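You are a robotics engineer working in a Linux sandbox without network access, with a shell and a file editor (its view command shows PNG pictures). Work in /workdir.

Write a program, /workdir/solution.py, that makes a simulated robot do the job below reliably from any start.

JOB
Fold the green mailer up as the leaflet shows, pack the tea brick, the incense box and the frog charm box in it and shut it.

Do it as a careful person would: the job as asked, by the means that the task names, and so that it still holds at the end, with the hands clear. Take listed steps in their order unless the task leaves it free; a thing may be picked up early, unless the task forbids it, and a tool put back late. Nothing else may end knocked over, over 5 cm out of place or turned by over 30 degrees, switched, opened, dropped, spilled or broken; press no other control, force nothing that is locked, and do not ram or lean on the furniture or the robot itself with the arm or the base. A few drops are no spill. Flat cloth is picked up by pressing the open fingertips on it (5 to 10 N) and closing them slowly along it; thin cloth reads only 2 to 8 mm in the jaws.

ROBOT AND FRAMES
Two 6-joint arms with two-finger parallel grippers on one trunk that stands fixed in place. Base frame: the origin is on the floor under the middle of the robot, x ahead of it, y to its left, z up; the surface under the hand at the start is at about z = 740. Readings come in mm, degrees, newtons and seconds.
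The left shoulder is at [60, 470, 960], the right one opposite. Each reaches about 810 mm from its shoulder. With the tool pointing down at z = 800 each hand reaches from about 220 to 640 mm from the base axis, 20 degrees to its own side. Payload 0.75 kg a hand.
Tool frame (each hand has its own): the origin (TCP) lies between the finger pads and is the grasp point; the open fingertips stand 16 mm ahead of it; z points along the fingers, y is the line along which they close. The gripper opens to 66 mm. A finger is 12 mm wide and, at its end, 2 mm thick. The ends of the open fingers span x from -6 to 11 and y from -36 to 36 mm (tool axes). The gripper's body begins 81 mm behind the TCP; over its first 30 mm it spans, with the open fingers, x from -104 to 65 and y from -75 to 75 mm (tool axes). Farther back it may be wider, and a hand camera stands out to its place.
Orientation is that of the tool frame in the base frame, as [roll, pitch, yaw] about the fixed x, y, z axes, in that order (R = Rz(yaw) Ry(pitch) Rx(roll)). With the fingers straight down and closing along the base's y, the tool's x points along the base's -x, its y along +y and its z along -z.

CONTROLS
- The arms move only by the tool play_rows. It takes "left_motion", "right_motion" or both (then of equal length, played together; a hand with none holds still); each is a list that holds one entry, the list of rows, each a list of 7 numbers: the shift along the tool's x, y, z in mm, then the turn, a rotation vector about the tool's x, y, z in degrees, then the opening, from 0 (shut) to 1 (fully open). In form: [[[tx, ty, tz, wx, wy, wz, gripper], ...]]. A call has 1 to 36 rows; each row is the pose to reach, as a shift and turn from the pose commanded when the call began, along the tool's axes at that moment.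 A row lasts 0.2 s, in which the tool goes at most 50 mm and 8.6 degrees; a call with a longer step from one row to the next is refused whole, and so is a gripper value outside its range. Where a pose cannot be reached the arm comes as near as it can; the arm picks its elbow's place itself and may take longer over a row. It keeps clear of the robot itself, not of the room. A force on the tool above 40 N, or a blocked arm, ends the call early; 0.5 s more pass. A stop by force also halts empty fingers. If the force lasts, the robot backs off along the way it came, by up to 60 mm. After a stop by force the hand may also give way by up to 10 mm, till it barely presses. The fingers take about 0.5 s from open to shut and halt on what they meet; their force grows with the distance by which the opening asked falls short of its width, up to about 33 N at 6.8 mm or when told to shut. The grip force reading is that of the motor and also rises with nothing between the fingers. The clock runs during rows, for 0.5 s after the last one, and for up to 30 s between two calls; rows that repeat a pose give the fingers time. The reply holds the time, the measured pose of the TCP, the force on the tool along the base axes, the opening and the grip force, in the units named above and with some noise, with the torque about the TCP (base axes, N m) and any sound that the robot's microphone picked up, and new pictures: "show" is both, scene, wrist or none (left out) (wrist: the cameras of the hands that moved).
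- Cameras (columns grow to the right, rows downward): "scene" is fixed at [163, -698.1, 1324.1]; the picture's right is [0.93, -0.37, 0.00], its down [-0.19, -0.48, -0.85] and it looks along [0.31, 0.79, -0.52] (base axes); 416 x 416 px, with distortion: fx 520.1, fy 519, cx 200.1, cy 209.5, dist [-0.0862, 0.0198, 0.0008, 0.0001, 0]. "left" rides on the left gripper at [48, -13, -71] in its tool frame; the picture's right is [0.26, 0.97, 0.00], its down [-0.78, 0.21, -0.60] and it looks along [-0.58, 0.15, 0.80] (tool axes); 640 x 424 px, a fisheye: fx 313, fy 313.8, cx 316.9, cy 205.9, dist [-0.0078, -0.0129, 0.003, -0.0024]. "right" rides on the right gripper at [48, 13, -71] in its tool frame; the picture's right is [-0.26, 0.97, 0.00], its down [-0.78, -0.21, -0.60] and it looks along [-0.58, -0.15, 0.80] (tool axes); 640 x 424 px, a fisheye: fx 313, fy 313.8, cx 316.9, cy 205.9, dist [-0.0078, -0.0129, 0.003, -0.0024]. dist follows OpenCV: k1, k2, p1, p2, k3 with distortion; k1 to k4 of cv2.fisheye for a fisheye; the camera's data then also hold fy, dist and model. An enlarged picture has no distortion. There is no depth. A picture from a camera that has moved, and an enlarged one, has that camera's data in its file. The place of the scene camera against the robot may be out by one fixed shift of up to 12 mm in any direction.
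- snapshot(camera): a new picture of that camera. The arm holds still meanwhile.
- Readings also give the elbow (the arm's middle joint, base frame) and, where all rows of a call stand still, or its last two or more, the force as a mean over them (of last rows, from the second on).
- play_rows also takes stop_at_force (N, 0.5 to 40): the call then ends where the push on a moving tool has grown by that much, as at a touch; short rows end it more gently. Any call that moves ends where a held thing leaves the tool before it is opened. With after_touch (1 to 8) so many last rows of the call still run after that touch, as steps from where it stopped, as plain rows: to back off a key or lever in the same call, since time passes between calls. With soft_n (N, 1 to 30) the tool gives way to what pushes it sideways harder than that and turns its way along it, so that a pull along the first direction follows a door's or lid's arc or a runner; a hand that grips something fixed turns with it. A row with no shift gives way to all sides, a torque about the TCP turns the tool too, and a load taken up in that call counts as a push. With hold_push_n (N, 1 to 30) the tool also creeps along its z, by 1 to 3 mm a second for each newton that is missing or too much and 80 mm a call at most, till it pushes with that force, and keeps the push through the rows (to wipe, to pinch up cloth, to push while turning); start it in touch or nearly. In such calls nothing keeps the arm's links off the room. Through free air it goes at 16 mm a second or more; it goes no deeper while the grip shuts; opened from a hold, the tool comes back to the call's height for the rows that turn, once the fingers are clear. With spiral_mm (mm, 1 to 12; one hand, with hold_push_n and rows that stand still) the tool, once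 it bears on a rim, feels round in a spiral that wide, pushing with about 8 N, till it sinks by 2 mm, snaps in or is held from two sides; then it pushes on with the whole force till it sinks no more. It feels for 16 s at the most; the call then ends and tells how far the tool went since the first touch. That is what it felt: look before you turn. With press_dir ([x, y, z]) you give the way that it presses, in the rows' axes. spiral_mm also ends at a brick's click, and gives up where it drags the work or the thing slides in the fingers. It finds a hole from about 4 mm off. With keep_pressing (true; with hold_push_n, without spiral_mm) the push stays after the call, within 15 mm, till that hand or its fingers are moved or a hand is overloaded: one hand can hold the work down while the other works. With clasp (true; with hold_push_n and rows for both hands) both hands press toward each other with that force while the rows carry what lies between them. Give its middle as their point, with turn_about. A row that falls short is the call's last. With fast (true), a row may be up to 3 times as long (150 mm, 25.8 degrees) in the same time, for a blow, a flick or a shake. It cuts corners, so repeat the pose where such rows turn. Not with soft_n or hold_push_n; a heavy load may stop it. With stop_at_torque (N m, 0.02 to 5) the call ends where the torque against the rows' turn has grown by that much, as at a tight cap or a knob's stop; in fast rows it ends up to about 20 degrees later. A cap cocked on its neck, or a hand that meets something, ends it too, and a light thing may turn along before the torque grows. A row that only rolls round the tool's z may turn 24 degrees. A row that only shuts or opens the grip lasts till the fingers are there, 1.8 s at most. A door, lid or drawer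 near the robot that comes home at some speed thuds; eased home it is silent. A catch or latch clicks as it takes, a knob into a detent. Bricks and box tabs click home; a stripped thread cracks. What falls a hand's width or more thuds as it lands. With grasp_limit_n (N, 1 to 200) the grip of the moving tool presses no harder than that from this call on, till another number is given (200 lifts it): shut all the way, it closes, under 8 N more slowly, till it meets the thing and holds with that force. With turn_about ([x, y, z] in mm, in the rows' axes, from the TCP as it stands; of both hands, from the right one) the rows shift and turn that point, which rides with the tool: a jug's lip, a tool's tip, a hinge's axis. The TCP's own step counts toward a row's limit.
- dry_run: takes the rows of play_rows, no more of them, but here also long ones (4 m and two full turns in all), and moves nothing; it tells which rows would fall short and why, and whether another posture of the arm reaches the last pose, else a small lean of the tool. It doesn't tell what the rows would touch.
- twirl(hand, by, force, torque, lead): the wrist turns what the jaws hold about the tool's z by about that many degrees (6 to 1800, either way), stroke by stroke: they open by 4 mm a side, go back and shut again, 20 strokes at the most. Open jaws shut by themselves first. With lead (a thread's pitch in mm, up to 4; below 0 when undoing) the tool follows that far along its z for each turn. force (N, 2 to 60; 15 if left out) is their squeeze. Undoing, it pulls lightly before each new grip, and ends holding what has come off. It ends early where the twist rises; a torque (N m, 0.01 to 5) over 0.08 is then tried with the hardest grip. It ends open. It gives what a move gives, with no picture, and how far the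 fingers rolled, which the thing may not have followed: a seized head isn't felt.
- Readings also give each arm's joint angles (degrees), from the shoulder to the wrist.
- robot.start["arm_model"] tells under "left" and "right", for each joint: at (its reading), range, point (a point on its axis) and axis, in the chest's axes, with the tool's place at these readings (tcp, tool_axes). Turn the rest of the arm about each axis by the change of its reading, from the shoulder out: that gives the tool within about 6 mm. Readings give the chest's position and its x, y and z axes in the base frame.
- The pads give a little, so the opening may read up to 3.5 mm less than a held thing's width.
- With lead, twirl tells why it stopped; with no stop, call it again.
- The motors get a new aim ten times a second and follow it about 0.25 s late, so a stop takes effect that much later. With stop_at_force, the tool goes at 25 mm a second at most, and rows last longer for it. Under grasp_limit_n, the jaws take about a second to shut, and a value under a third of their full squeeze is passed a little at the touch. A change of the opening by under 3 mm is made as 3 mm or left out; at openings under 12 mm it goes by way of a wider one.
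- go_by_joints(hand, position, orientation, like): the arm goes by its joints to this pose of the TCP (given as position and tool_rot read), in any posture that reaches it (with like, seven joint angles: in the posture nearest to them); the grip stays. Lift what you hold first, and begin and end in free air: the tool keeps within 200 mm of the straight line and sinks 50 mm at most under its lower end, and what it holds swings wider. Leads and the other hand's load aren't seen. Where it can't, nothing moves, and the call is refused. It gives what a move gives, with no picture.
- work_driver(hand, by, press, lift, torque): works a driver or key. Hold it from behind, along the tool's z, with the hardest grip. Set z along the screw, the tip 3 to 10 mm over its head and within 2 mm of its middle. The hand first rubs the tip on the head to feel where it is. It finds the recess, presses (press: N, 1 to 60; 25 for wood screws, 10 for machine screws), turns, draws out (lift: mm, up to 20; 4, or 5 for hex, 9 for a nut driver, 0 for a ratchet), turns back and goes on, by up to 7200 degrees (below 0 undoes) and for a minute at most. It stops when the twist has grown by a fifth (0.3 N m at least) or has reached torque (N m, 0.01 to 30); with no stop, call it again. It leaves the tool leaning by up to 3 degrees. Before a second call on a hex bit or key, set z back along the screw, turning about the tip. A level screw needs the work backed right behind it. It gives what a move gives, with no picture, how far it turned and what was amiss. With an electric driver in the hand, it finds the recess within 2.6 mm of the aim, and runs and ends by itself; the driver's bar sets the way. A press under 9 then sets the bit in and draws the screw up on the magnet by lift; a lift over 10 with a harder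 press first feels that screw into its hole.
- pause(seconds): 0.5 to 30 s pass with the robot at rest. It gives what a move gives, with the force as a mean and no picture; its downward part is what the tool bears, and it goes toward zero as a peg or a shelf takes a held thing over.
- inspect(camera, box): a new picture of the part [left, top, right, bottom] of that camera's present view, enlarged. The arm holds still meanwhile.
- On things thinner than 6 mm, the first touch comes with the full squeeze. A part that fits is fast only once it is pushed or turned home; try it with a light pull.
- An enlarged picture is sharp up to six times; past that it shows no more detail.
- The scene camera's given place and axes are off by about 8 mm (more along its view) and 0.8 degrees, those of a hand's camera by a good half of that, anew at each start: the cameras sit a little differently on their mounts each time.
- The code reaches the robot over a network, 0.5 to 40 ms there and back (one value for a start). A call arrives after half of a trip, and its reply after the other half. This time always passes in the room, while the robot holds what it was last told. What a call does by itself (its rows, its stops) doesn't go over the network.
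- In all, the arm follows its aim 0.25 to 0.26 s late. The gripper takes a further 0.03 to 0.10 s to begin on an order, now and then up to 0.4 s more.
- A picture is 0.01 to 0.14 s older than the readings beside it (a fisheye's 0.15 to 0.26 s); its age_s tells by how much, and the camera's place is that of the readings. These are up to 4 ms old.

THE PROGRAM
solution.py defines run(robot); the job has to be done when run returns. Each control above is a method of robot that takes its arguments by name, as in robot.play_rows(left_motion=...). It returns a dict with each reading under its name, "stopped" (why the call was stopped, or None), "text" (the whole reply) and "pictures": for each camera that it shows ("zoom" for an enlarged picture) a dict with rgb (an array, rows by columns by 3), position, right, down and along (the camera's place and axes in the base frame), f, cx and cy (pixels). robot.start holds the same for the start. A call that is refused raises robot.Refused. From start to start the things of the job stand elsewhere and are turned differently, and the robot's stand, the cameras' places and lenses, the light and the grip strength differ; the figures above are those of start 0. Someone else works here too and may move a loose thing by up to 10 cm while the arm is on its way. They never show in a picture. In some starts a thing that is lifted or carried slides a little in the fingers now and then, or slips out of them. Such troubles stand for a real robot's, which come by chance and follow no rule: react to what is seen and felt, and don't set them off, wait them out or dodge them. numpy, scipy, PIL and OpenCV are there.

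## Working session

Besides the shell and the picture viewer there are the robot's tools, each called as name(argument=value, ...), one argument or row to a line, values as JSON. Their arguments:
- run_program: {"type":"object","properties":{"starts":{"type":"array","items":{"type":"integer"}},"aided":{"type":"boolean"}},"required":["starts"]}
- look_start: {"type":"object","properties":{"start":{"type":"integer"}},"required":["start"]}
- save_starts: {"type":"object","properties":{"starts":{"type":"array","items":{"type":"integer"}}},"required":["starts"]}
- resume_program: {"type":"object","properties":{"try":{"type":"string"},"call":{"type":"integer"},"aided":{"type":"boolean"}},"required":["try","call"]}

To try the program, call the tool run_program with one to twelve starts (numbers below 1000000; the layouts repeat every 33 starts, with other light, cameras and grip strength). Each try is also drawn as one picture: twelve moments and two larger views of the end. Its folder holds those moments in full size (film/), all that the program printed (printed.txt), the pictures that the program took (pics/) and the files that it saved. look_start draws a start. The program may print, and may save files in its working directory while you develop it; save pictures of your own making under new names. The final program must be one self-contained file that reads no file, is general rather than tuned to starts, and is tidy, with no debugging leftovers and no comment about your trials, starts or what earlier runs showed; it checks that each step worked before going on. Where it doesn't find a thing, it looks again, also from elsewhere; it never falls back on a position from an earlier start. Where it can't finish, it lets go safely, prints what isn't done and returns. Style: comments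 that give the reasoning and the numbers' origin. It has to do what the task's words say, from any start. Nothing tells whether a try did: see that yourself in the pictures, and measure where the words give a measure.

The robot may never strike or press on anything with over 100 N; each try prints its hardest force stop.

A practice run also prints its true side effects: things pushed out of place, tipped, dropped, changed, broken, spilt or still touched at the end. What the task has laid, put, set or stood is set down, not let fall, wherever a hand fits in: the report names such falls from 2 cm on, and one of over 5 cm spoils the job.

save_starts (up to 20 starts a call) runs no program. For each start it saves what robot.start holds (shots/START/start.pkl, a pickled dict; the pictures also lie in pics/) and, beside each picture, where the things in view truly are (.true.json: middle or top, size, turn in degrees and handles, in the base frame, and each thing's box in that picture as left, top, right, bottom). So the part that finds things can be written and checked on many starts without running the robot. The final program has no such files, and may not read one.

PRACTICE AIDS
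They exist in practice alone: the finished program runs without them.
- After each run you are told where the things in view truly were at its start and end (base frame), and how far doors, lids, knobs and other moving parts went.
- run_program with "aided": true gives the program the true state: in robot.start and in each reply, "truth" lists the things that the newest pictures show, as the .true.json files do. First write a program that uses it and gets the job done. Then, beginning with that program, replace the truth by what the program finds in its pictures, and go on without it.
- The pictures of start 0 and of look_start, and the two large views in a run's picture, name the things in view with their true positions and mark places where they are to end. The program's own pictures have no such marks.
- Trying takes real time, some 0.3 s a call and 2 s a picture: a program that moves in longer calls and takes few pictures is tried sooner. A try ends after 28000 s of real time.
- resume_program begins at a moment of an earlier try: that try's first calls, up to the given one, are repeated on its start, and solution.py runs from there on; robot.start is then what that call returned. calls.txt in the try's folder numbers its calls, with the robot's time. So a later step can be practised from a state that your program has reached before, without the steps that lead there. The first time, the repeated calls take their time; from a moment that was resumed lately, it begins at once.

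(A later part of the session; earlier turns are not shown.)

```bash
cd /workdir/src; cat > t2.py <<'E'
def trial(b):
  b.face(-1)
  if os.environ['W']=='back':
   for M in [(350,5,-45),(350,5,-39),(350,5,-51),(362,5,-45),(338,5,-45),(350,17,-45),(350,-7,-45)]:
    b.mailer=Mailer(*M,{'back':60,'front':20,'tuck':15}); out=[]
    for y in(-60,-35,0,35):
      flap=Flap(['back'],'back',(LID,y)); over=[(56,55,62),(56,75,56),(56,100,35),(58,135,10),(59,158,0)]
      R=[]
      for st in itertools.product(range(-180,180,22),(0,12,-12,24,-24,34)):
        P=b.arc(flap,st,over); away=[P[0].moved(vec(90,0,30)),P[0].moved(vec(40,0,0))]
        R.append((round(b.clearance(b.own,away+P,b.standing(PANELS))),st))
      out.append((y,sorted(R)[::-1][:3]))
    print(M,*out,sep='\n   ')
  else:
    rec=[]
    def rep(*w):
      if w[0]=='choose': rec.append('%d(%d,%d)'%(w[2]+abs(w[1][1])/5,*w[1][:2]))
      if w[0]=='pin': rec.append('p%d'%w[1][0])
    b.report=rep
    for M in [(x,0,a) for x in(370,385,400,420) for a in(0,-12,-24,-36)]:
      rec.clear()
      for f in(1,-1):
        b.mailer=Mailer(*M,{'back':85,'front':20,'tuck':15}); b.face(f); rec.append('|')
        for a in b.arms.values(): a.goal=a.q=a.sent=b.PARK.copy(); a.push=NONE
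        try: b.raise_front()
        except Trouble as e: rec.append('X'+str(e)[:8])
      print(M,*rec)
E
(W=back python3 dry.py t2.py > ../tmp/o1.txt &  W=front python3 dry.py t2.py > ../tmp/o2.txt; wait); cat ../tmp/o1.txt ../tmp/o2.txt
```

```text
(350, 5, -45)
   (-60, [(24, (172, 24)), (24, (150, 24)), (24, (-180, 24))])
   (-35, [(28, (172, 24)), (28, (-158, 24)), (28, (-180, 24))])
   (0, [(27, (172, 12)), (27, (150, 12)), (27, (-136, 24))])
   (35, [(32, (-136, 12)), (32, (-158, 12)), (32, (-180, 12))])
(350, 5, -39)
   (-60, [(20, (-136, 34)), (20, (-158, 34)), (19, (172, 34))])
   (-35, [(21, (172, 24)), (21, (150, 24)), (21, (-180, 24))])
   (0, [(27, (172, 24)), (27, (-136, 24)), (27, (-158, 24))])
   (35, [(26, (172, 12)), (26, (-180, 12)), (25, (-136, 12))])
(350, 5, -51)
   (-60, [(29, (172, 24)), (29, (-136, 24)), (29, (-158, 24))])
   (-35, [(29, (172, 24)), (29, (-136, 24)), (29, (-158, 24))])
   (0, [(32, (172, 12)), (32, (-158, 12)), (32, (-180, 12))])
   (35, [(37, (-180, 12)), (36, (-158, 12)), (35, (-136, 12))])
(362, 5, -45)
   (-60, [(21, (172, 24)), (21, (150, 24)), (21, (-158, 24))])
   (-35, [(26, (172, 24)), (26, (-158, 24)), (26, (-180, 24))])
   (0, [(28, (-136, 24)), (28, (-158, 24)), (28, (-180, 24))])
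   (35, [(30, (172, 12)), (30, (-136, 12)), (30, (-158, 12))])
(338, 5, -45)
   (-60, [(26, (172, 24)), (26, (-180, 24)), (25, (-136, 24))])
   (-35, [(30, (172, 24)), (30, (-180, 24)), (29, (-136, 24))])
   (0, [(29, (172, 12)), (29, (-180, 12)), (28, (-136, 12))])
   (35, [(33, (-136, 12)), (33, (-158, 12)), (29, (-180, 12))])
(350, 17, -45)
   (-60, [(23, (172, 24)), (23, (150, 24)), (22, (-114, 24))])
   (-35, [(27, (172, 24)), (27, (-158, 24)), (27, (-180, 24))])
   (0, [(28, (172, 24)), (28, (-136, 24)), (28, (-158, 24))])
   (35, [(31, (-136, 12)), (31, (-158, 12)), (31, (-180, 12))])
(350, -7, -45)
   (-60, [(25, (172, 24)), (25, (150, 24)), (25, (-180, 24))])
   (-35, [(29, (172, 24)), (29, (-180, 24)), (28, (-136, 24))])
   (0, [(28, (172, 12)), (28, (-180, 12)), (27, (-136, 12))])
   (35, [(33, (-158, 12)), (33, (-180, 12)), (32, (-136, 12))])
layout 22 ok cpu 18 sim 0 calls 0
(370, 0, 0) | 7(-90,0) p10 | 7(-90,0) p10
(370, 0, -12) | 5(90,0) p10 | 16(90,0) p10
(370, 0, -24) | 5(90,0) p10 | 24(90,-12) p10
(370, 0, -36) | 12(-90,-24) p10 Xthe left | 28(90,-24) p10
(385, 0, 0) | 22(90,0) p10 | 22(90,0) p10
(385, 0, -12) | 13(-90,-12) p10 | 28(90,-12) p10
(385, 0, -24) | 15(-90,-12) p10 | 31(90,-24) p10
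(385, 0, -36) | 13(90,-12) p10 Xthe left | 27(-90,-24) p10
(400, 0, 0) | 32(90,-12) p10 | 32(90,-12) p10
(400, 0, -12) | 27(90,-12) p10 | 30(90,-24) p10
(400, 0, -24) | 20(-90,0) p10 | 30(90,-24) p10
(400, 0, -36) | 26(-90,0) p10 | 26(-90,-24) p10
(420, 0, 0) | 30(90,-12) p10 | 30(90,-12) p10
(420, 0, -12) | 30(90,-12) p10 | 31(90,-24) p10
(420, 0, -24) | 32(90,0) p10 | 28(90,-24) p10
(420, 0, -36) | 32(-90,12) p10 | 24(-90,-24) p10
layout 22 ok cpu 73 sim 1379 calls 385
```

```bash
cd /workdir/src; cat > t2.py <<'E'
def trial(b):
    rec=[]
    def rep(*w):
      if w[0]=='choose': rec.append('%d'%(w[2]+abs(w[1][1])/5))
      if w[0]=='carry': rec.append('c%d'%w[3])
    b.report=rep
    for M in eval(os.environ['MS']):
        rec.clear(); b.mailer=Mailer(*M,{'back':85,'front':20,'tuck':15}); b.face(1); b.locked=set()
        for a in b.arms.values(): a.goal=a.q=a.sent=b.PARK.copy(); a.push=NONE
        def box():
            b.hands_off(); b.expect({'front':90,'back':90,'tuck':7})
            for s in(1,-1): b.expect({('front ear',s):90,('back ear',s):90,('side',s):90,('top',s):90,('inner',s):90})
        def ears(): b.expect({('front ear',-1):91,('back ear',-1):91,'front':64,'back':64})
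        def wing(): b.hands_off(); b.fold_wing(171); b.expect({('wing',-1):92}); b.hands_off()
        S=dict(front=b.raise_front,bear=lambda:b.fold_ear('back',170),fear=lambda:b.fold_ear('front',170),e=ears,stand=b.stand_back_wall,scoop=lambda:b.scoop(INNER_FLAP,70,[(12,10),(0,-20)],9),
          lift=lambda:b.lift_by(Flap(SIDE_CREASES[1:],('inner',1),(-10,INNER_END)),('side',1),65,[BASE_POINTS]*2,0),iron=b.iron_side,roll=b.roll_side,b=box,tuck=lambda:b.fold_tuck(112),wing=wing,shut=b.shut)
        for n,step in S.items():
            rec.append('|'+n)
            try: step()
            except Trouble as e: rec.append('X'+str(e)[4:22])
        print(M,*rec,flush=True)
E
(MS="[(x,0,0) for x in(372,385,398,411)]" python3 dry.py t2.py > ../tmp/o1.txt &  MS="[(392,10,0),(392,-10,0),(392,0,4),(392,0,-4)]" python3 dry.py t2.py > ../tmp/o2.txt; wait); cat ../tmp/o1.txt ../tmp/o2.txt
```

```text
(372, 0, 0) |front 9 |bear 12 |fear 26 |e |stand 30 |scoop 32 |lift 32 |iron 32 8 Xright hand cannot  |roll 32 8 Xright hand cannot  |b |tuck 29 6 |wing 25 16 |shut 25
(385, 0, 0) |front 22 |bear 12 |fear 26 |e |stand 27 |scoop 32 |lift 30 |iron 32 14 32 |roll |b |tuck 29 6 |wing 25 16 |shut 24
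(398, 0, 0) |front 32 |bear 12 |fear 26 |e |stand 24 |scoop 32 |lift 32 |iron 32 14 32 |roll |b |tuck 29 6 |wing 25 16 |shut 23
(411, 0, 0) |front 31 |bear 12 |fear 26 |e |stand 22 |scoop 32 |lift 32 |iron 32 14 32 |roll |b |tuck 29 6 |wing 25 16 |shut 19
layout 22 ok cpu 60 sim 2035 calls 629
(392, 10, 0) |front 26 |bear 12 |fear 26 |e |stand 26 |scoop 32 |lift 31 |iron 32 14 32 |roll |b |tuck 29 6 |wing 25 16 |shut 24
(392, -10, 0) |front 28 |bear 12 |fear 26 |e |stand 24 |scoop 32 |lift 31 |iron 32 14 Xright hand cannot  |roll 32 14 Xright hand cannot  |b |tuck 29 6 |wing 25 16 |shut 23
(392, 0, 4) |front 31 |bear 12 |fear 25 |e |stand 28 |scoop 32 |lift 32 |iron 32 16 32 |roll |b |tuck 29 6 |wing 25 16 |shut 24
(392, 0, -4) |front 23 |bear 12 |fear 26 |e |stand 18 |scoop 32 |lift 32 |iron 32 14 32 |roll |b |tuck 32 6 |wing 25 16 |shut 23
layout 22 ok cpu 59 sim 1996 calls 625
```

```bash
cd /workdir/src; python3 - <<'E'
def sub(f,a,b,n=1):
    s=open(f).read(); assert s.count(a)>=1,(f,a); open(f,'w').write(s.replace(a,b) if n==0 else s.replace(a,b,n))
sub('c_card.py','(350, 0), (385, 0)','(350, 8), (398, 0)')
sub('g_fold.py','''        room, rows = self.rehearse(arm, stroke)
        for q, grip, _ in (rows or [])[::2]:''','''        room, rows = self.rehearse(arm, stroke)
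        if room < 16:
            return room - 100
        for q, grip, _ in rows[::2]:''')
E
cat > t2.py <<'E'
def trial(b):
  arm=b.own; wall='back'; ear=('back ear',1); way=1; top=170
  for B in(85,78):
    b.mailer=Mailer(398,0,0,{'back':B,'front':85,'tuck':15,'lid':3,ear:-10,('front ear',1):-10}); first=-35
    def stroke(look, leans, headings):
            poses = []
            for angle in [first, *steps(first, top, 6)]:
                shape = {ear: angle, wall: np.interp(angle, (-10, 50, 100, 150), (b.fold(wall), 85, 78, 68))}
                point = vec(way * (WALL + np.interp(angle, (80, 140), (27, 15))), EAR + 33, -2)
                axes = upright(look, 0, np.interp(angle, (60, top), leans))
                poses.append(Pose(b.spot(ear, point, shape), rz(way * np.interp(angle, (0, 70, top), headings)) @ axes))
            return [poses[0].moved(-60 * poses[0].axes[:, 2]), *poses]
    R=[]
    for look,leans,h in itertools.product(range(0,360,30),[(55,55),(62,55),(66,62)],[(-25,0,22),(-25,5,30),(-15,10,35)]):
        P=stroke(look,leans,h); e,rows=b.rehearse(arm,P)
        if e<16: continue
        d={}
        for n in PANELS:
            if n in('front','back',ear): continue
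            C=b.standing([k for k in PANELS if k!=n])
            if len(C): D=[hand_distance(*arm.pose(q),g,C) for q,g,_ in rows[::2]]; d[n]=(round(min(D)),int(np.argmin(D)),len(D))
        t=min(hand_points(*arm.pose(q),g)[-len(BODY_POINTS):,2].min()-TABLE for q,g,_ in rows)
        w=min(d,key=d.get); R.append((round(min(e,d[w][0]+12,t+10)),look,leans,h,round(e),round(t),w,d[w]))
    print(B,*sorted(R,key=lambda r:-r[0])[:7],sep='\n')
E
python3 dry.py t2.py
```

```text
85
(15, 180, (55, 55), (-15, 10, 35), 26, 5, ('front ear', 1), (5, 19, 20))
(14, 180, (55, 55), (-25, 5, 30), 27, 5, ('wing', 1), (2, 19, 20))
(12, 0, (55, 55), (-25, 0, 22), 26, 5, ('wing', 1), (0, 9, 20))
(12, 0, (55, 55), (-25, 5, 30), 26, 5, ('wing', 1), (0, 18, 20))
(12, 0, (55, 55), (-15, 10, 35), 26, 5, ('front ear', 1), (0, 17, 20))
(12, 180, (55, 55), (-25, 0, 22), 28, 5, ('wing', 1), (0, 19, 20))
(12, 210, (55, 55), (-25, 0, 22), 28, 2, ('wing', 1), (0, 9, 20))
78
(15, 0, (55, 55), (-25, 5, 30), 26, 5, ('wing', 1), (4, 7, 20))
(15, 180, (55, 55), (-25, 0, 22), 27, 5, ('wing', 1), (3, 7, 20))
(15, 180, (55, 55), (-25, 5, 30), 27, 5, ('wing', 1), (5, 6, 20))
(15, 180, (55, 55), (-15, 10, 35), 26, 5, ('wing', 1), (4, 2, 20))
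(15, 300, (55, 55), (-15, 10, 35), 26, 16, ('front ear', 1), (3, 17, 20))
(13, 300, (55, 55), (-25, 5, 30), 26, 16, ('wing', 1), (1, 19, 20))
(13, 300, (62, 55), (-25, 5, 30), 23, 8, ('wing', 1), (1, 19, 20))
layout 22 ok cpu 12 sim 0 calls 0
```

```bash
cd /workdir/src; python3 - <<'E'
def sub(f,a,b,n=1):
    s=open(f).read(); assert s.count(a)>=1,(f,a); open(f,'w').write(s.replace(a,b) if n==0 else s.replace(a,b,n))
sub('g_fold.py','''        ends = [((55, 55), (-25, 0, 22))] if wall == 'back' else [((45, 35), (-8, 5, 25)), ((40, 25), (0, 15, 35))]''',
'''        ends = {'back': [((55, 55), (-25, 5, 30)), ((55, 55), (-15, 10, 35))],
                'front': [((45, 35), (-8, 5, 25)), ((40, 25), (0, 15, 35))]}[wall]''')
sub('g_fold.py','''    def push_over(self, flap, hold, looks, stroke_for, forces=()):''','''    def push_over(self, flap, hold, stances, stroke_for, forces=()):''')
sub('g_fold.py','''for stance in itertools.product(looks, ASIDE)})''','''for stance in stances})''')
sub('g_fold.py','''(0, 20, -20, 45, -45, 90, -90), stroke,''','''itertools.product((0, 45, -45, 90, -90, 112, -112), (0, 12, 24, 34)), stroke,''')
sub('g_fold.py','''[(0, -145), (10, -152)], (90, -90), stroke''','''[(0, -145), (10, -152)], STANCES, stroke''')
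sub('g_fold.py','''[(0, -125)], range(0, 360, 30), stroke)''','''[(0, -125)], itertools.product(range(0, 360, 30), ASIDE), stroke)''')
sub('g_fold.py','''        places = [(0, 115), (40, 115), (85, 115), (170, 115)] if flat else [(0, 175), (0, 150), (0, 50), (0, 10), (40, 140)]
        for arm in (self.own, self.other):
''','''        for arm in (self.own, self.other):
            if flat:
                places = [(along, 115, CARD) for along in (0, 40, 85, 170)]
            elif arm.sign in self.locked:
                places = [(0, 85, 70)]
            else:
                places = [(0, out, CARD) for out in (175, 150, 50, 10) if out < SIDE or self.fold(*(
                    (name, arm.sign) for name, _ in SIDE_CREASES)) < 5]
''')
sub('g_fold.py','for (along, out), look, lean, ahead in','for (along, out, height), look, lean, ahead in')
sub('g_fold.py','vec(along, out * arm.sign, CARD + 1)','vec(along, out * arm.sign, height + 1)')
sub('g_fold.py','room = min(room, hand_distance(*moments[0], 0, cloud) + 12,','room = min(room, hand_distance(*moments[0], 0, cloud[cloud[:, 2] > TABLE + height]) + 12,')
sub('g_fold.py','self.is_free(arm, path[:2], 3):','self.is_free(arm, [path[0], path[1].moved(8 * UP)], 3):')
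sub('j_plan.py','''[(150, -10), (170, 0)], [(0''','''[(160, -10), (150, -10), (140, -10)], [(0''')
sub('j_plan.py','''        self.achieve('raising the front wall', (lambda _: self.raise_front(), self.bent_by(74, 'front')))
        self.mark('front')
        self.place_blank(*SQUARE_PLACE, 0)
''','''        self.place_blank(*SQUARE_PLACE, 0)
        self.mark('square')
        self.achieve('raising the front wall', (lambda _: self.raise_front(), self.bent_by(74, 'front')))
''')
sub('j_plan.py','''            try:
                stages[stage][0](tried[stage])
''','''            try:
                if not look:
                    self.keep_in_place()
                stages[stage][0](tried[stage])
''')
sub('j_plan.py','''        def there():
            return norm(self.mailer.origin - (x, y, TABLE)) < 9 and abs(wrap(self.mailer.yaw - yaw)) < 3.5
        self.achieve('sliding the blank into place', (lambda _: self.slide(x, y, yaw), there), tries=5)
''','''        side, self.station = self.side, None
        self.achieve('sliding the mailer into place', (lambda _: self.slide(x, y, yaw), lambda: self.astray(x, y, yaw) < 1),
                     tries=5)
        self.station = x, y, yaw
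        self.face(side)

    def astray(self, x, y, yaw):
        return max(norm(self.mailer.origin - (x, y, TABLE)) / 8, abs(wrap(self.mailer.yaw - yaw)) / 3)

    def keep_in_place(self):
        """The strokes leave the arms little to spare, so a mailer that has strayed is brought back."""
        if self.station and self.astray(*self.station) > 2.2:
            self.place_blank(*self.station)
''')
sub('e_move.py','''        self.clicks, self.stirred''','''        self.station = None  # where the mailer is to lie for the step at hand
        self.clicks, self.stirred''')
sub('i_pack.py',"{'front': 90, 'back': 90}).cloud()","{'back': 90}).cloud()")
E
python3 dry.py t1.py | tail -n +22 | grep -v press
```

```text
Traceback (most recent call last):
  File "/workdir/src/dry.py", line 47, in <module>
    try: trial(b); r='ok'
         ~~~~~^^^
  File "/workdir/tmp/all.py", line 1817, in trial
    step(); b.mark(step.__name__)
    ~~~~^^
  File "/workdir/tmp/all.py", line 1646, in make_room
    self.achieve(f'setting the {item.name} aside', (lambda _: self.set_aside(item, needed),
    ~~~~~~~~~~~~^^^^^^^^^^^^^^^^^^^^^^^^^^^^^^^^^^^^^^^^^^^^^^^^^^^^^^^^^^^^^^^^^^^^^^^^^^^
  File "/workdir/tmp/all.py", line 1614, in achieve
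    stages[stage][0](tried[stage])
    ~~~~~~~~~~~~~~~~^^^^^^^^^^^^^^
  File "/workdir/tmp/all.py", line 1646, in <lambda>
    self.achieve(f'setting the {item.name} aside', (lambda _: self.set_aside(item, needed),
                                                              ~~~~~~~~~~~~~~^^^^^^^^^^^^^^
  File "/workdir/tmp/all.py", line 1532, in set_aside
    return self.drag(item)
           ~~~~~~~~~^^^^^^
  File "/workdir/src/dry.py", line 40, in drag
    super().drag(i); d=vec(500,260*np.sign(i.at[1]),TABLE)-i.at; i.at=i.at+d*min(1,70/norm(d)); s.things[i.name]=i.cloud(); print('drag',i.name)
    ~~~~~~~~~~~~^^^
  File "/workdir/tmp/all.py", line 1449, in drag
    step *= min(1, 70 / norm(step))
                   ~~~^~~~~~~~~~~~
ZeroDivisionError: float division by zero
```

```bash
cd /workdir/src; python3 - <<'E'
def sub(f,a,b,n=1):
    s=open(f).read(); assert s.count(a)>=1,(f,a); open(f,'w').write(s.replace(a,b) if n==0 else s.replace(a,b,n))
sub('c_card.py','''SLANT_PLACE, SQUARE_PLACE = (350, 8), (398, 0)  # where the mailer is worked on, in the base frame''',
'''# Where the mailer is worked on (x, y, yaw): aslant while it is flat and long, then square before the robot.
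SLANT_PLACES, SQUARE_PLACE = {1: (350, -8, 45), -1: (350, 8, -45)}, (398, 0, 0)''')
sub('j_plan.py','''        yaw = 45 if self.mailer.yaw > -10 else -45
        needed = self.needed_room(yaw)''','''        slant = SLANT_PLACES[1 if self.mailer.yaw > -10 else -1]
        needed = self.needed_room(slant)''')
sub('j_plan.py','(*SLANT_PLACE, yaw)','(*slant)')
sub('j_plan.py','(*SQUARE_PLACE, 0)','(*SQUARE_PLACE)')
sub('i_pack.py','needed_room(self, yaw)','needed_room(self, slant)')
sub('i_pack.py','vec(*SLANT_PLACE, yaw)','vec(*slant)')
sub('i_pack.py','vec(*SQUARE_PLACE, 0)','vec(*SQUARE_PLACE)')
sub('i_pack.py','rz(yaw).T + (*SLANT_PLACE, TABLE)','rz(slant[2]).T + (*slant[:2], TABLE)')
sub('i_pack.py','vec(50, 370, 1)) + (*SQUARE_PLACE, TABLE)','vec(40, 370, 1)) + (*square[:2], TABLE)')
sub('dry.py','70/norm(d)','70/(norm(d)+1)')
sub('i_pack.py','70 / norm(step)','70 / (norm(step) + 1)')
E
cat > t2.py <<'E'
def trial(b):
    for i in b.items: b.true_item(i)
    print(fm((b.mailer.x,b.mailer.y,b.mailer.yaw)),[fm((*i.at[:2],i.yaw)) for i in b.items])
    b.make_room()
E
(V=0 L="$(seq -s, 0 16)" python3 dry.py t2.py > ../tmp/o1.txt &  V=0 L="$(seq -s, 17 32)" python3 dry.py t2.py > ../tmp/o2.txt; wait); cat ../tmp/o1.txt ../tmp/o2.txt | cut -c1-150
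```

```text
309 25 25 ['473 244 -164', '494 -119 6', '559 -213 26']
     aside tea brick [490. 280. 740.] 0 14.3
     aside tea brick [490. 280. 740.] 0 14.3
     aside incense box [ 500. -290.  740.] 0 21.1
382 -42 -26 ['390 269 23', '407 -294 151', '547 -289 -166']
     aside tea brick [510. 280. 740.] 0 28
drag incense box
drag incense boxTraceback (most recent call last):
  File "/workdir/src/dry.py", line 47, in <module>
    try: trial(b); r='ok'
         ~~~~~^^^
  File "/workdir/tmp/all.py", line 1816, in trial
    b.make_room()
    ~~~~~~~~~~~^^
  File "/workdir/tmp/all.py", line 1650, in make_room
    self.place_blank(*slant)
    ~~~~~~~~~~~~~~~~^^^^^^^^
  File "/workdir/tmp/all.py", line 1629, in place_blank
    self.achieve('sliding the mailer into place', (lambda _: self.slide(x, y, yaw), lambda: self.astray(x, y, yaw) < 1),
    ~~~~~~~~~~~~^^^^^^^^^^^^^^^^^^^^^^^^^^^^^^^^^^^^^^^^^^^^^^^^^^^^^^^^^^^^^^^^^^^^^^^^^^^^^^^^^^^^^^^^^^^^^^^^^^^^^^^^
                 tries=5)
                 ^^^^^^^^
  File "/workdir/tmp/all.py", line 1615, in achieve
    stages[stage][0](tried[stage])
    ~~~~~~~~~~~~~~~~^^^^^^^^^^^^^^
  File "/workdir/tmp/all.py", line 1629, in <lambda>
    self.achieve('sliding the mailer into place', (lambda _: self.slide(x, y, yaw), lambda: self.astray(x, y, yaw) < 1),
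                                                             ~~~~~~~~~~^^^^^^^^^^^
  File "/workdir/tmp/all.py", line 1030, in slide
    self.report('slide', stroke[0].at, stroke[0].axes[:, 2])
    ~~~~~~~~~~~^^^^^^^^^^^^^^^^^^^^^^^^^^^^^^^^^^^^^^^^^^^^^
  File "/workdir/tmp/all.py", line 1801, in report
    def report(s,*w): s.say('    ',*w)
                      ~~~~~^^^^^^^^^^^
  File "/workdir/src/dry.py", line 31, in say
    if V or w[0] in('TROUBLE',) or 'aside' in w: print(*[round(x,1) if isinstance(x,float) else x for x in w])
                                   ^^^^^^^^^^^^
ValueError: The truth value of an array with more than one element is ambiguous. Use a.any() or a.all()
/workdir/tmp/all.py:1461: RuntimeWarning: invalid value encountered in divide
  self.go(arm, away[0].moved(push=-7 * UP + 2 * step / norm(step)), speed=6)
numpy/linalg/_linalg.py:2431: RuntimeWarning: invalid value encountered in det
  r = _umath_linalg.det(a, signature=signature)
Traceback (most recent call last):
  File "/workdir/src/dry.py", line 47, in <module>
    try: trial(b); r='ok'
         ~~~~~^^^
  File "/workdir/tmp/all.py", line 1816, in trial
    b.make_room()
    ~~~~~~~~~~~^^
  File "/workdir/tmp/all.py", line 1647, in make_room
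    self.achieve(f'setting the {item.name} aside', (lambda _: self.set_aside(item, needed),
    ~~~~~~~~~~~~^^^^^^^^^^^^^^^^^^^^^^^^^^^^^^^^^^^^^^^^^^^^^^^^^^^^^^^^^^^^^^^^^^^^^^^^^^^
  File "/workdir/tmp/all.py", line 1615, in achieve
    stages[stage][0](tried[stage])
    ~~~~~~~~~~~~~~~~^^^^^^^^^^^^^^
  File "/workdir/tmp/all.py", line 1647, in <lambda>
    self.achieve(f'setting the {item.name} aside', (lambda _: self.set_aside(item, needed),
                                                              ~~~~~~~~~~~~~~^^^^^^^^^^^^^^
  File "/workdir/tmp/all.py", line 1533, in set_aside
    return self.drag(item)
           ~~~~~~~~~^^^^^^
  File "/workdir/src/dry.py", line 40, in drag
    super().drag(i); d=vec(500,260*np.sign(i.at[1]),TABLE)-i.at; i.at=i.at+d*min(1,70/(norm(d)+1)); s.things[i.name]=i.cloud(); print('drag',i.name)
    ~~~~~~~~~~~~^^^
  File "/workdir/tmp/all.py", line 1461, in drag
    self.go(arm, away[0].moved(push=-7 * UP + 2 * step / norm(step)), speed=6)
    ~~~~~~~^^^^^^^^^^^^^^^^^^^^^^^^^^^^^^^^^^^^^^^^^^^^^^^^^^^^^^^^^^^^^^^^^^^
  File "/workdir/tmp/all.py", line 711, in go
    self.play({arm: self.track(arm, poses, speed, spin)}, **options)
    ~~~~~~~~~^^^^^^^^^^^^^^^^^^^^^^^^^^^^^^^^^^^^^^^^^^^^^^^^^^^^^^^
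  File "/workdir/src/dry.py", line 29, in play
    super().play(tr,**o)
    ~~~~~~~~~~~~^^^^^^^^
  File "/workdir/tmp/all.py", line 680, in play
    parts = max(1, *(max(norm(b - a) / 45, norm(turn_of(m.T @ n)) / 8) for a, m, b, n in ends))
  File "/workdir/tmp/all.py", line 680, in <genexpr>
    parts = max(1, *(max(norm(b - a) / 45, norm(turn_of(m.T @ n)) / 8) for a, m, b, n in ends))
                                                ~~~~~~~^^^^^^^^^
  File "/workdir/tmp/all.py", line 49, in turn_of
    return np.degrees(Rotation.from_matrix(matrix).as_rotvec())
                      ~~~~~~~~~~~~~~~~~~~~^^^^^^^^
  File "scipy/spatial/transform/_rotation.pyx", line 1159, in scipy.spatial.transform._rotation.Rotation.from_matrix
numpy.linalg.LinAlgError: SVD did not converge
```

```bash
cd /workdir; cat > tmp/top.py <<'E'
import pickle,numpy as np,cv2,glob
exec(''.join(open(f).read() for f in sorted(glob.glob('/workdir/src/[a-d]_*.py'))))
LAY=pickle.load(open('tmp/lay.pkl','rb'))
T=[]
for L in(1,5,9,11,17,23):
    st=pickle.load(open(f'shots/{L}/start.pkl','rb'))
    x,y=np.meshgrid(np.arange(900,100,-2.5),np.arange(650,-650,-2.5),indexing='ij'); G=np.stack([x,y,np.full(x.shape,740.)],-1).reshape(-1,3)
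    p=st['pictures']['scene']; uv=project(p,G).reshape(*x.shape,2).astype(np.float32); im=cv2.remap(p['rgb'],uv[...,0],uv[...,1],cv2.INTER_LINEAR)
    for k in('left','right'):
        p=st['pictures'][k]; uv=project(p,G).reshape(*x.shape,2).astype(np.float32); i2=cv2.remap(p['rgb'],uv[...,0],uv[...,1],cv2.INTER_LINEAR); m=(im.max(2)<70)&(i2.max(2)>70); im[m]=i2[m]
    for v in range(-600,601,100): cv2.line(im,(int((650-v)/2.5),0),(int((650-v)/2.5),8),(255,0,0),1); cv2.putText(im,str(v//100),(int((650-v)/2.5)-6,20),0,.35,(255,0,0))
    for v in range(200,900,100): cv2.putText(im,str(v//100),(0,int((900-v)/2.5)+3),0,.35,(255,0,0))
    cv2.putText(im,str(L),(480,310),0,.6,(255,255,0),2); T.append(im)
cv2.imwrite('tmp/s.png',np.vstack([np.hstack(T[k:k+2]) for k in(0,2,4)])[...,::-1])
print(set(k for l in LAY.values() for k in l if not k.startswith('green')))
E
python3 tmp/top.py
```

```text
{'incense box', 'small teal cup', 'stepped side', 'small white cup', 'small yellow cup', 'tea brick', 'frog charm box'}
```

View /workdir/tmp/s.png

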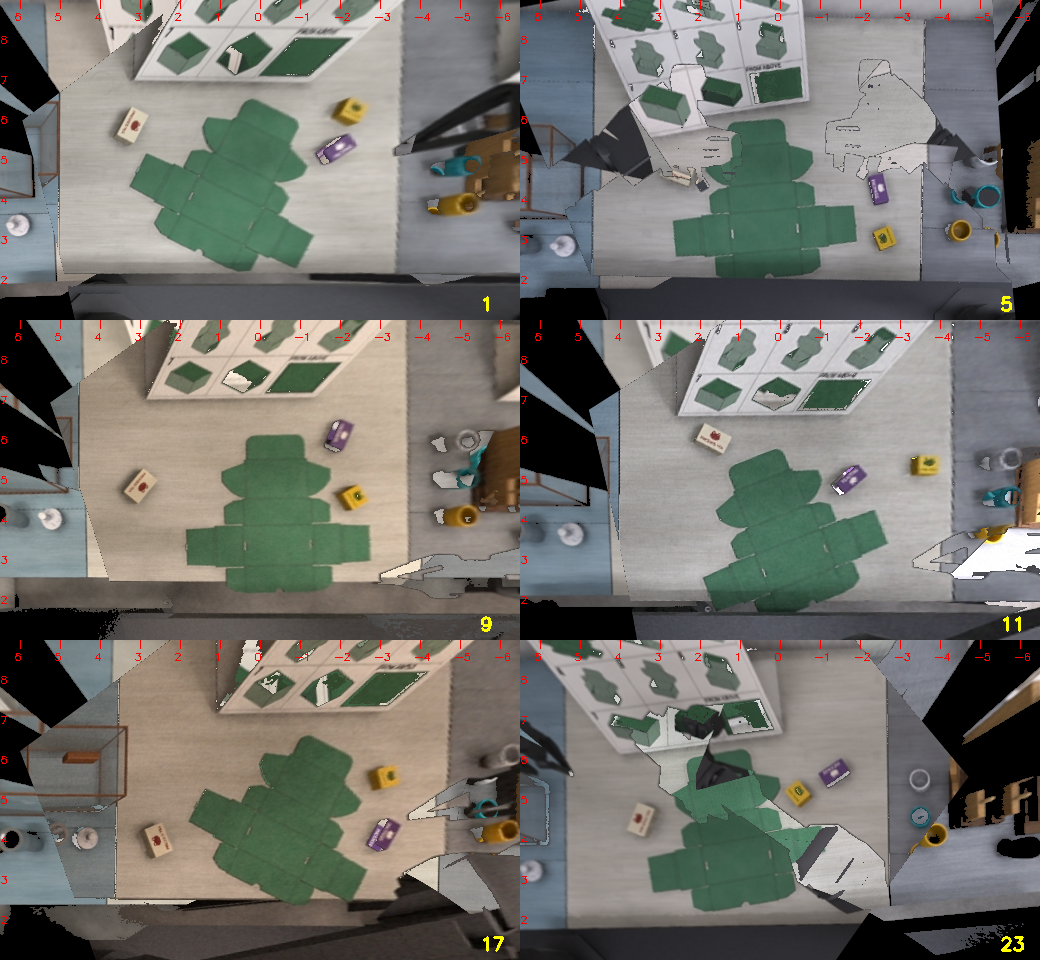

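```bash
cd /workdir; python3 - <<'E'
import pickle,numpy as np
LAY=pickle.load(open('tmp/lay.pkl','rb'))
for L,l in sorted(LAY.items()):
    c=[(k[6:7],[int(v) for v in l[k]['centre'][:2]]) for k in l if 'cup' in k]
    print(L,[int(v) for v in l['green mailer']['centre'][:2]],int((l['green mailer']['yaw']+270)%360-180),'tea',[int(v) for v in l['tea brick']['centre'][:2]] if 'tea brick' in l else None,c,l.get('stepped side',{}).get('centre'))
E
```

```text
0 [309, 25] 25 tea [473, 244] [] None
1 [355, 115] -27 tea [559, 344] [] None
2 [245, -103] -2 tea [529, 277] [('y', [310, -500]), ('t', [400, -500])] None
3 [342, 55] -19 tea [579, 199] [] None
4 [314, -37] -17 tea [591, 302] [] None
5 [309, 30] 6 tea [446, 246] [] None
6 [260, 7] -3 tea [424, 247] [] None
7 [317, 63] -35 tea [414, 347] [] None
8 [319, 35] -9 tea [484, 343] [] None
9 [341, -35] 1 tea [485, 315] [] None
10 [307, 91] -16 tea [493, 356] [] None
11 [301, -23] 22 tea [598, 186] [('y', [360, -500])] None
12 [287, -28] -4 tea [461, 264] [] None
13 [338, 37] 9 tea [495, 279] [] None
14 [336, 28] 7 tea [613, 257] [] None
15 [300, 86] 7 tea [506, 316] [] None
16 [330, -129] 4 tea [437, 205] [('w', [490, -550]), ('t', [400, -550])] None
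17 [382, -42] -26 tea [390, 269] [] None
18 [311, -37] 3 tea [470, 244] [] None
19 [334, 112] 8 tea [537, 318] [] None
20 [243, -48] 8 tea [483, 245] [('t', [400, -450]), ('w', [490, -450]), ('y', [310, -450])] [425.0, -540.0, 811.0]
21 [312, 101] -29 tea [530, 280] [] None
22 [340, 6] 5 tea [444, 275] [] None
23 [365, 118] 9 tea [466, 354] [] None
24 [339, 6] -27 tea [572, 203] [('t', [450, -500]), ('y', [360, -500])] None
25 [298, 32] 21 tea [406, 322] [] None
26 [270, -117] -14 tea [521, 165] [('t', [400, -550]), ('w', [490, -550])] None
27 [345, -12] 12 tea [569, 204] [] None
28 [334, 52] 2 tea [481, 293] [] None
29 [355, -64] -40 tea [488, 185] [] None
30 [310, -38] 6 tea [512, 290] [] None
31 [263, -39] -4 tea [400, 332] [] None
32 [338, -20] 38 tea [390, 294] [] None
```

```bash
cd /workdir/src; python3 - <<'E'
def sub(f,a,b,n=1):
    s=open(f).read(); assert s.count(a)>=1,(f,a); open(f,'w').write(s.replace(a,b) if n==0 else s.replace(a,b,n))
s=open('i_pack.py').read()
a=s.index('    def set_aside'); b=s.index('    def put_in')
s=s[:a]+'''    def set_aside(self, item, needed):
        """Moves an item that is in the way to a free place at either side."""
        self.hands_off()
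        self.face(1)
        others = KDTree(np.vstack([points for name, points in self.things.items() if name != item.name])[:, :2])
        moved, options, leans = Item(item.name, *item.size), [], (self.LEAN, 0, 26)
        for x, y, moved.yaw in itertools.product(range(290, 571, 10), range(-310, 311, 10), range(0, 180, 45)):
            # Behind the left end of the work stands a tall cover, which the hand has to miss.
            if y * item.at[1] > 0 and abs(y) > 150 and (x < 420 or y < 260):
                moved.at = vec(x, y, TABLE)
                points = moved.cloud()[:, :2]
                room = min(needed.query(points)[0].min(), others.query(points)[0].min() - 10,
                           points[:, 0].min() - TABLE_EDGE + 8, 610 - points[:, 0].max(), 28)
                options.append((room - norm(moved.at - item.at) / 40, room, moved.at, moved.yaw))
        for _, room, at, yaw in sorted((o for o in options if o[1] > 13), key=lambda option: -option[0])[:60:6]:
            to, yaws = self.frame.T @ (at - self.mailer.origin), [yaw - self.mailer.yaw, yaw - self.mailer.yaw + 180]
            if self.carries(item, to, yaws, leans)[0] > 13:
                break
        else:
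            self.report('aside', 'none', len([o for o in options if o[1] > 13]))
            return self.drag(item)
        self.report('aside', item.name, at, yaw, room)
        arm = self.pick(item, to, yaws, leans)
        self.go(arm, self.aim(arm).moved(-24 * UP), speed=4, slips=False)
        self.release(arm, 18)
        self.look_at(item, arm)

'''+s[b:]
open('i_pack.py','w').write(s)
sub('i_pack.py','''            room = min(self.clearance(arm, enter, cloud), 30) - abs(lean - self.LEAN) / 6
''','''            room = min(self.clearance(arm, enter, cloud), 30) - abs(lean - self.LEAN) / 6
            room += np.clip(clutter_distance(hand_points(*self.to_base(grasp), 1)) / 20, -4, 0)
''')
sub('i_pack.py','2 * step / norm(step)','step / 35')
sub('dry.py',"or 'aside' in w:","or str(w[1:2])==\"('aside',)\":")
E
(V=0 L="$(seq -s, 0 16)" python3 dry.py t2.py > ../tmp/o1.txt 2>&1 &  V=0 L="$(seq -s, 17 32)" python3 dry.py t2.py > ../tmp/o2.txt 2>&1; wait); cat ../tmp/o1.txt ../tmp/o2.txt | cut -c1-110 | sed 's/ box//; s/ brick//; s/ charm//; s/ 740\.//;s/     aside//' | tr '\n' ' ' | sed 's/calls [0-9]*/\n/g'
```

```text
309 25 25 ['473 244 -164', '494 -119 6', '559 -213 26']  tea [290. 310.] 90 25.0  incense [ 490. -290. ] 90 28 layout 0 ok cpu 2 sim 105 
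 355 115 -27 ['559 344 152', '499 -146 -55', '588 -175 -116']  incense [ 510. -290. ] 0 28  none 36 drag frog  frog [ 290. -270. ] 90 26.0 layout 1 ok cpu 3 sim 134 
 245 -103 -2 ['529 277 173', '540 -205 -133', '553 -331 160'] layout 2 ok cpu 1 sim 36 
 342 55 -19 ['579 199 -59', '560 -176 -109', '450 -203 82']  incense [ 540. -290. ] 0 28  frog [ 290. -270. ] 90 26.0 layout 3 ok cpu 3 sim 90 
 314 -37 -17 ['591 302 -176', '591 -298 76', '505 -339 -179'] layout 4 ok cpu 1 sim 33 
 309 30 6 ['446 246 71', '415 -252 -166', '293 -269 23']  none 0 drag tea  none 0 drag tea  none 0 drag tea TROUBLE Trouble('setting the tea aside') ['trial:1819', 'make_room:1650', 'achieve:1614'] layout 5 FAIL cpu 2 sim 102 
 260 7 -3 ['424 247 -97', '340 -283 -109', '465 -219 24']  tea [290. 310.] 90 25.0  incense [ 290. -300. ] 90 28  frog [ 510. -260. ] 45 28 layout 6 ok cpu 3 sim 123 
 317 63 -35 ['414 347 -149', '614 -191 3', '319 -303 161']  tea [550. 250.] 90 28  none 109 drag incense  incense [ 540. -290. ] 0 28  frog [ 290. -300. ] 90 26.0 layout 7 ok cpu 3 sim 160 
 319 35 -9 ['484 343 -163', '451 -265 -13', '531 -176 119']  none 0 drag tea  incense [ 490. -290. ] 90 28  frog [ 550. -220. ] 45 26.1 layout 8 ok cpu 3 sim 146 
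 341 -35 1 ['485 315 140', '612 -179 156', '458 -210 -148']  tea [290. 310.] 90 25.0  frog [ 510. -260. ] 45 28 layout 9 ok cpu 2 sim 90 
 307 91 -16 ['493 356 175', '469 -150 -18', '554 -191 -7']  incense [ 510. -290. ] 0 28  frog [ 290. -270. ] 90 26.0 layout 10 ok cpu 2 sim 107 
 301 -23 22 ['598 186 -117', '498 -149 130', '533 -333 -91']  none 9 drag tea  tea [290. 290.] 90 25.0  incense [ 540. -230. ] 45 28 layout 11 ok cpu 2 sim 130 
 287 -28 -4 ['461 264 -96', '530 -182 127', '403 -249 -151']  tea [290. 290.] 90 25.0  incense [ 540. -230. ] 45 28  frog [ 500. -310. ] 135 25.9 layout 12 ok cpu 3 sim 134 
 338 37 9 ['495 279 -47', '460 -281 114', '507 -137 34']  none 0 drag tea  none 0 drag tea  none 0 drag tea TROUBLE Trouble('setting the tea aside') ['trial:1819', 'make_room:1650', 'achieve:1614'] layout 13 FAIL cpu 2 sim 101 
 336 28 7 ['613 257 -56', '611 -247 165', '409 -309 163']  frog [ 490. -310. ] 0 28 layout 14 ok cpu 1 sim 57 
 300 86 7 ['506 316 121', '563 -66 -23', '420 -176 163']  frog [ 510. -260. ] 45 28 layout 15 ok cpu 1 sim 59 
 330 -129 4 ['437 205 -101', '341 -417 -5', '468 -385 -30']  tea [290. 290.] 90 25.0 layout 16 ok cpu 1 sim 64 
 382 -42 -26 ['390 269 23', '407 -294 151', '547 -289 -166']  tea [530. 250.] 135 28  incense [ 470. -300. ] 90 14.0 layout 17 ok cpu 2 sim 102 
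 311 -37 3 ['470 244 100', '585 -204 -34', '539 -322 -45']  tea [290. 290.] 90 25.0 layout 18 ok cpu 1 sim 65 
 334 112 8 ['537 318 61', '431 -199 112', '615 -218 35']  incense [ 510. -260. ] 45 28 layout 19 ok cpu 1 sim 62 
 243 -48 8 ['483 245 -84', '467 -272 -176', '383 -267 99']  tea [290. 290.] 90 25.0  incense [ 490. -290. ] 90 28  frog [ 550. -220. ] 45 26.1 layout 20 ok cpu 3 sim 135 
 312 101 -29 ['530 280 147', '390 -233 -118', '506 -216 -59']  incense [ 290. -290. ] 90 28  frog [ 500. -290. ] 135 28.0 layout 21 ok cpu 2 sim 96 
 340 6 5 ['444 275 142', '358 -316 128', '476 -252 73']  tea [290. 300.] 90 25.0  incense [ 290. -310. ] 90 28  frog [ 500. -270. ] 0 28 layout 22 ok cpu 3 sim 126 
 365 118 9 ['466 354 -22', '575 -132 123', '525 -41 -141']  none 0 drag tea  none 0 drag tea  none 0 drag tea TROUBLE Trouble('setting the tea aside') ['trial:1819', 'make_room:1650', 'achieve:1614'] layout 23 FAIL cpu 2 sim 103 
 339 6 -27 ['572 203 -3', '509 -306 166', '409 -312 -116']  frog [ 290. -310. ] 90 26.0 layout 24 ok cpu 1 sim 62 
 298 32 21 ['406 322 -40', '542 -233 124', '325 -260 68']  tea [300. 310.] 90 15.0  frog [ 290. -260. ] 90 26.0 layout 25 ok cpu 2 sim 91 
 270 -117 -14 ['521 165 -107', '504 -309 30', '329 -368 126']  tea [530. 250.] 135 28  none 0 drag frog  none 0 drag frog  none 0 drag frog TROUBLE Trouble('setting the frog aside') ['trial:1819', 'make_room:1650', 'achieve:1614'] layout 26 FAIL cpu 3 sim 134 
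 345 -12 12 ['569 204 139', '384 -419 80', '473 -331 -123']  tea [290. 290.] 90 25.0  frog [ 490. -310. ] 0 28 layout 27 ok cpu 2 sim 92 
 334 52 2 ['481 293 -70', '513 -136 24', '485 -242 136']  none 0 drag tea  none 0 drag tea  none 0 drag tea TROUBLE Trouble('setting the tea aside') ['trial:1819', 'make_room:1650', 'achieve:1614'] layout 28 FAIL cpu 2 sim 101 
 355 -64 -40 ['488 185 100', '417 -330 8', '538 -345 -56']  tea [530. 250.] 135 28  incense [ 290. -310. ] 90 26.4 layout 29 ok cpu 2 sim 87 
 310 -38 6 ['512 290 165', '460 -271 -6', '613 -210 70']  incense [ 490. -290. ] 90 28 layout 30 ok cpu 1 sim 71 
 263 -39 -4 ['400 332 -1', '431 -293 -68', '527 -231 134']  tea [290. 310.] 90 25.0  incense [ 500. -310. ] 135 24.5 layout 31 ok cpu 2 sim 99 
 338 -20 38 ['390 294 169', '584 -216 17', '373 -249 -164']  tea [290. 290.] 90 25.0  frog [ 490. -280. ] 0 28 layout 32 ok cpu 2 sim 85 
 
```

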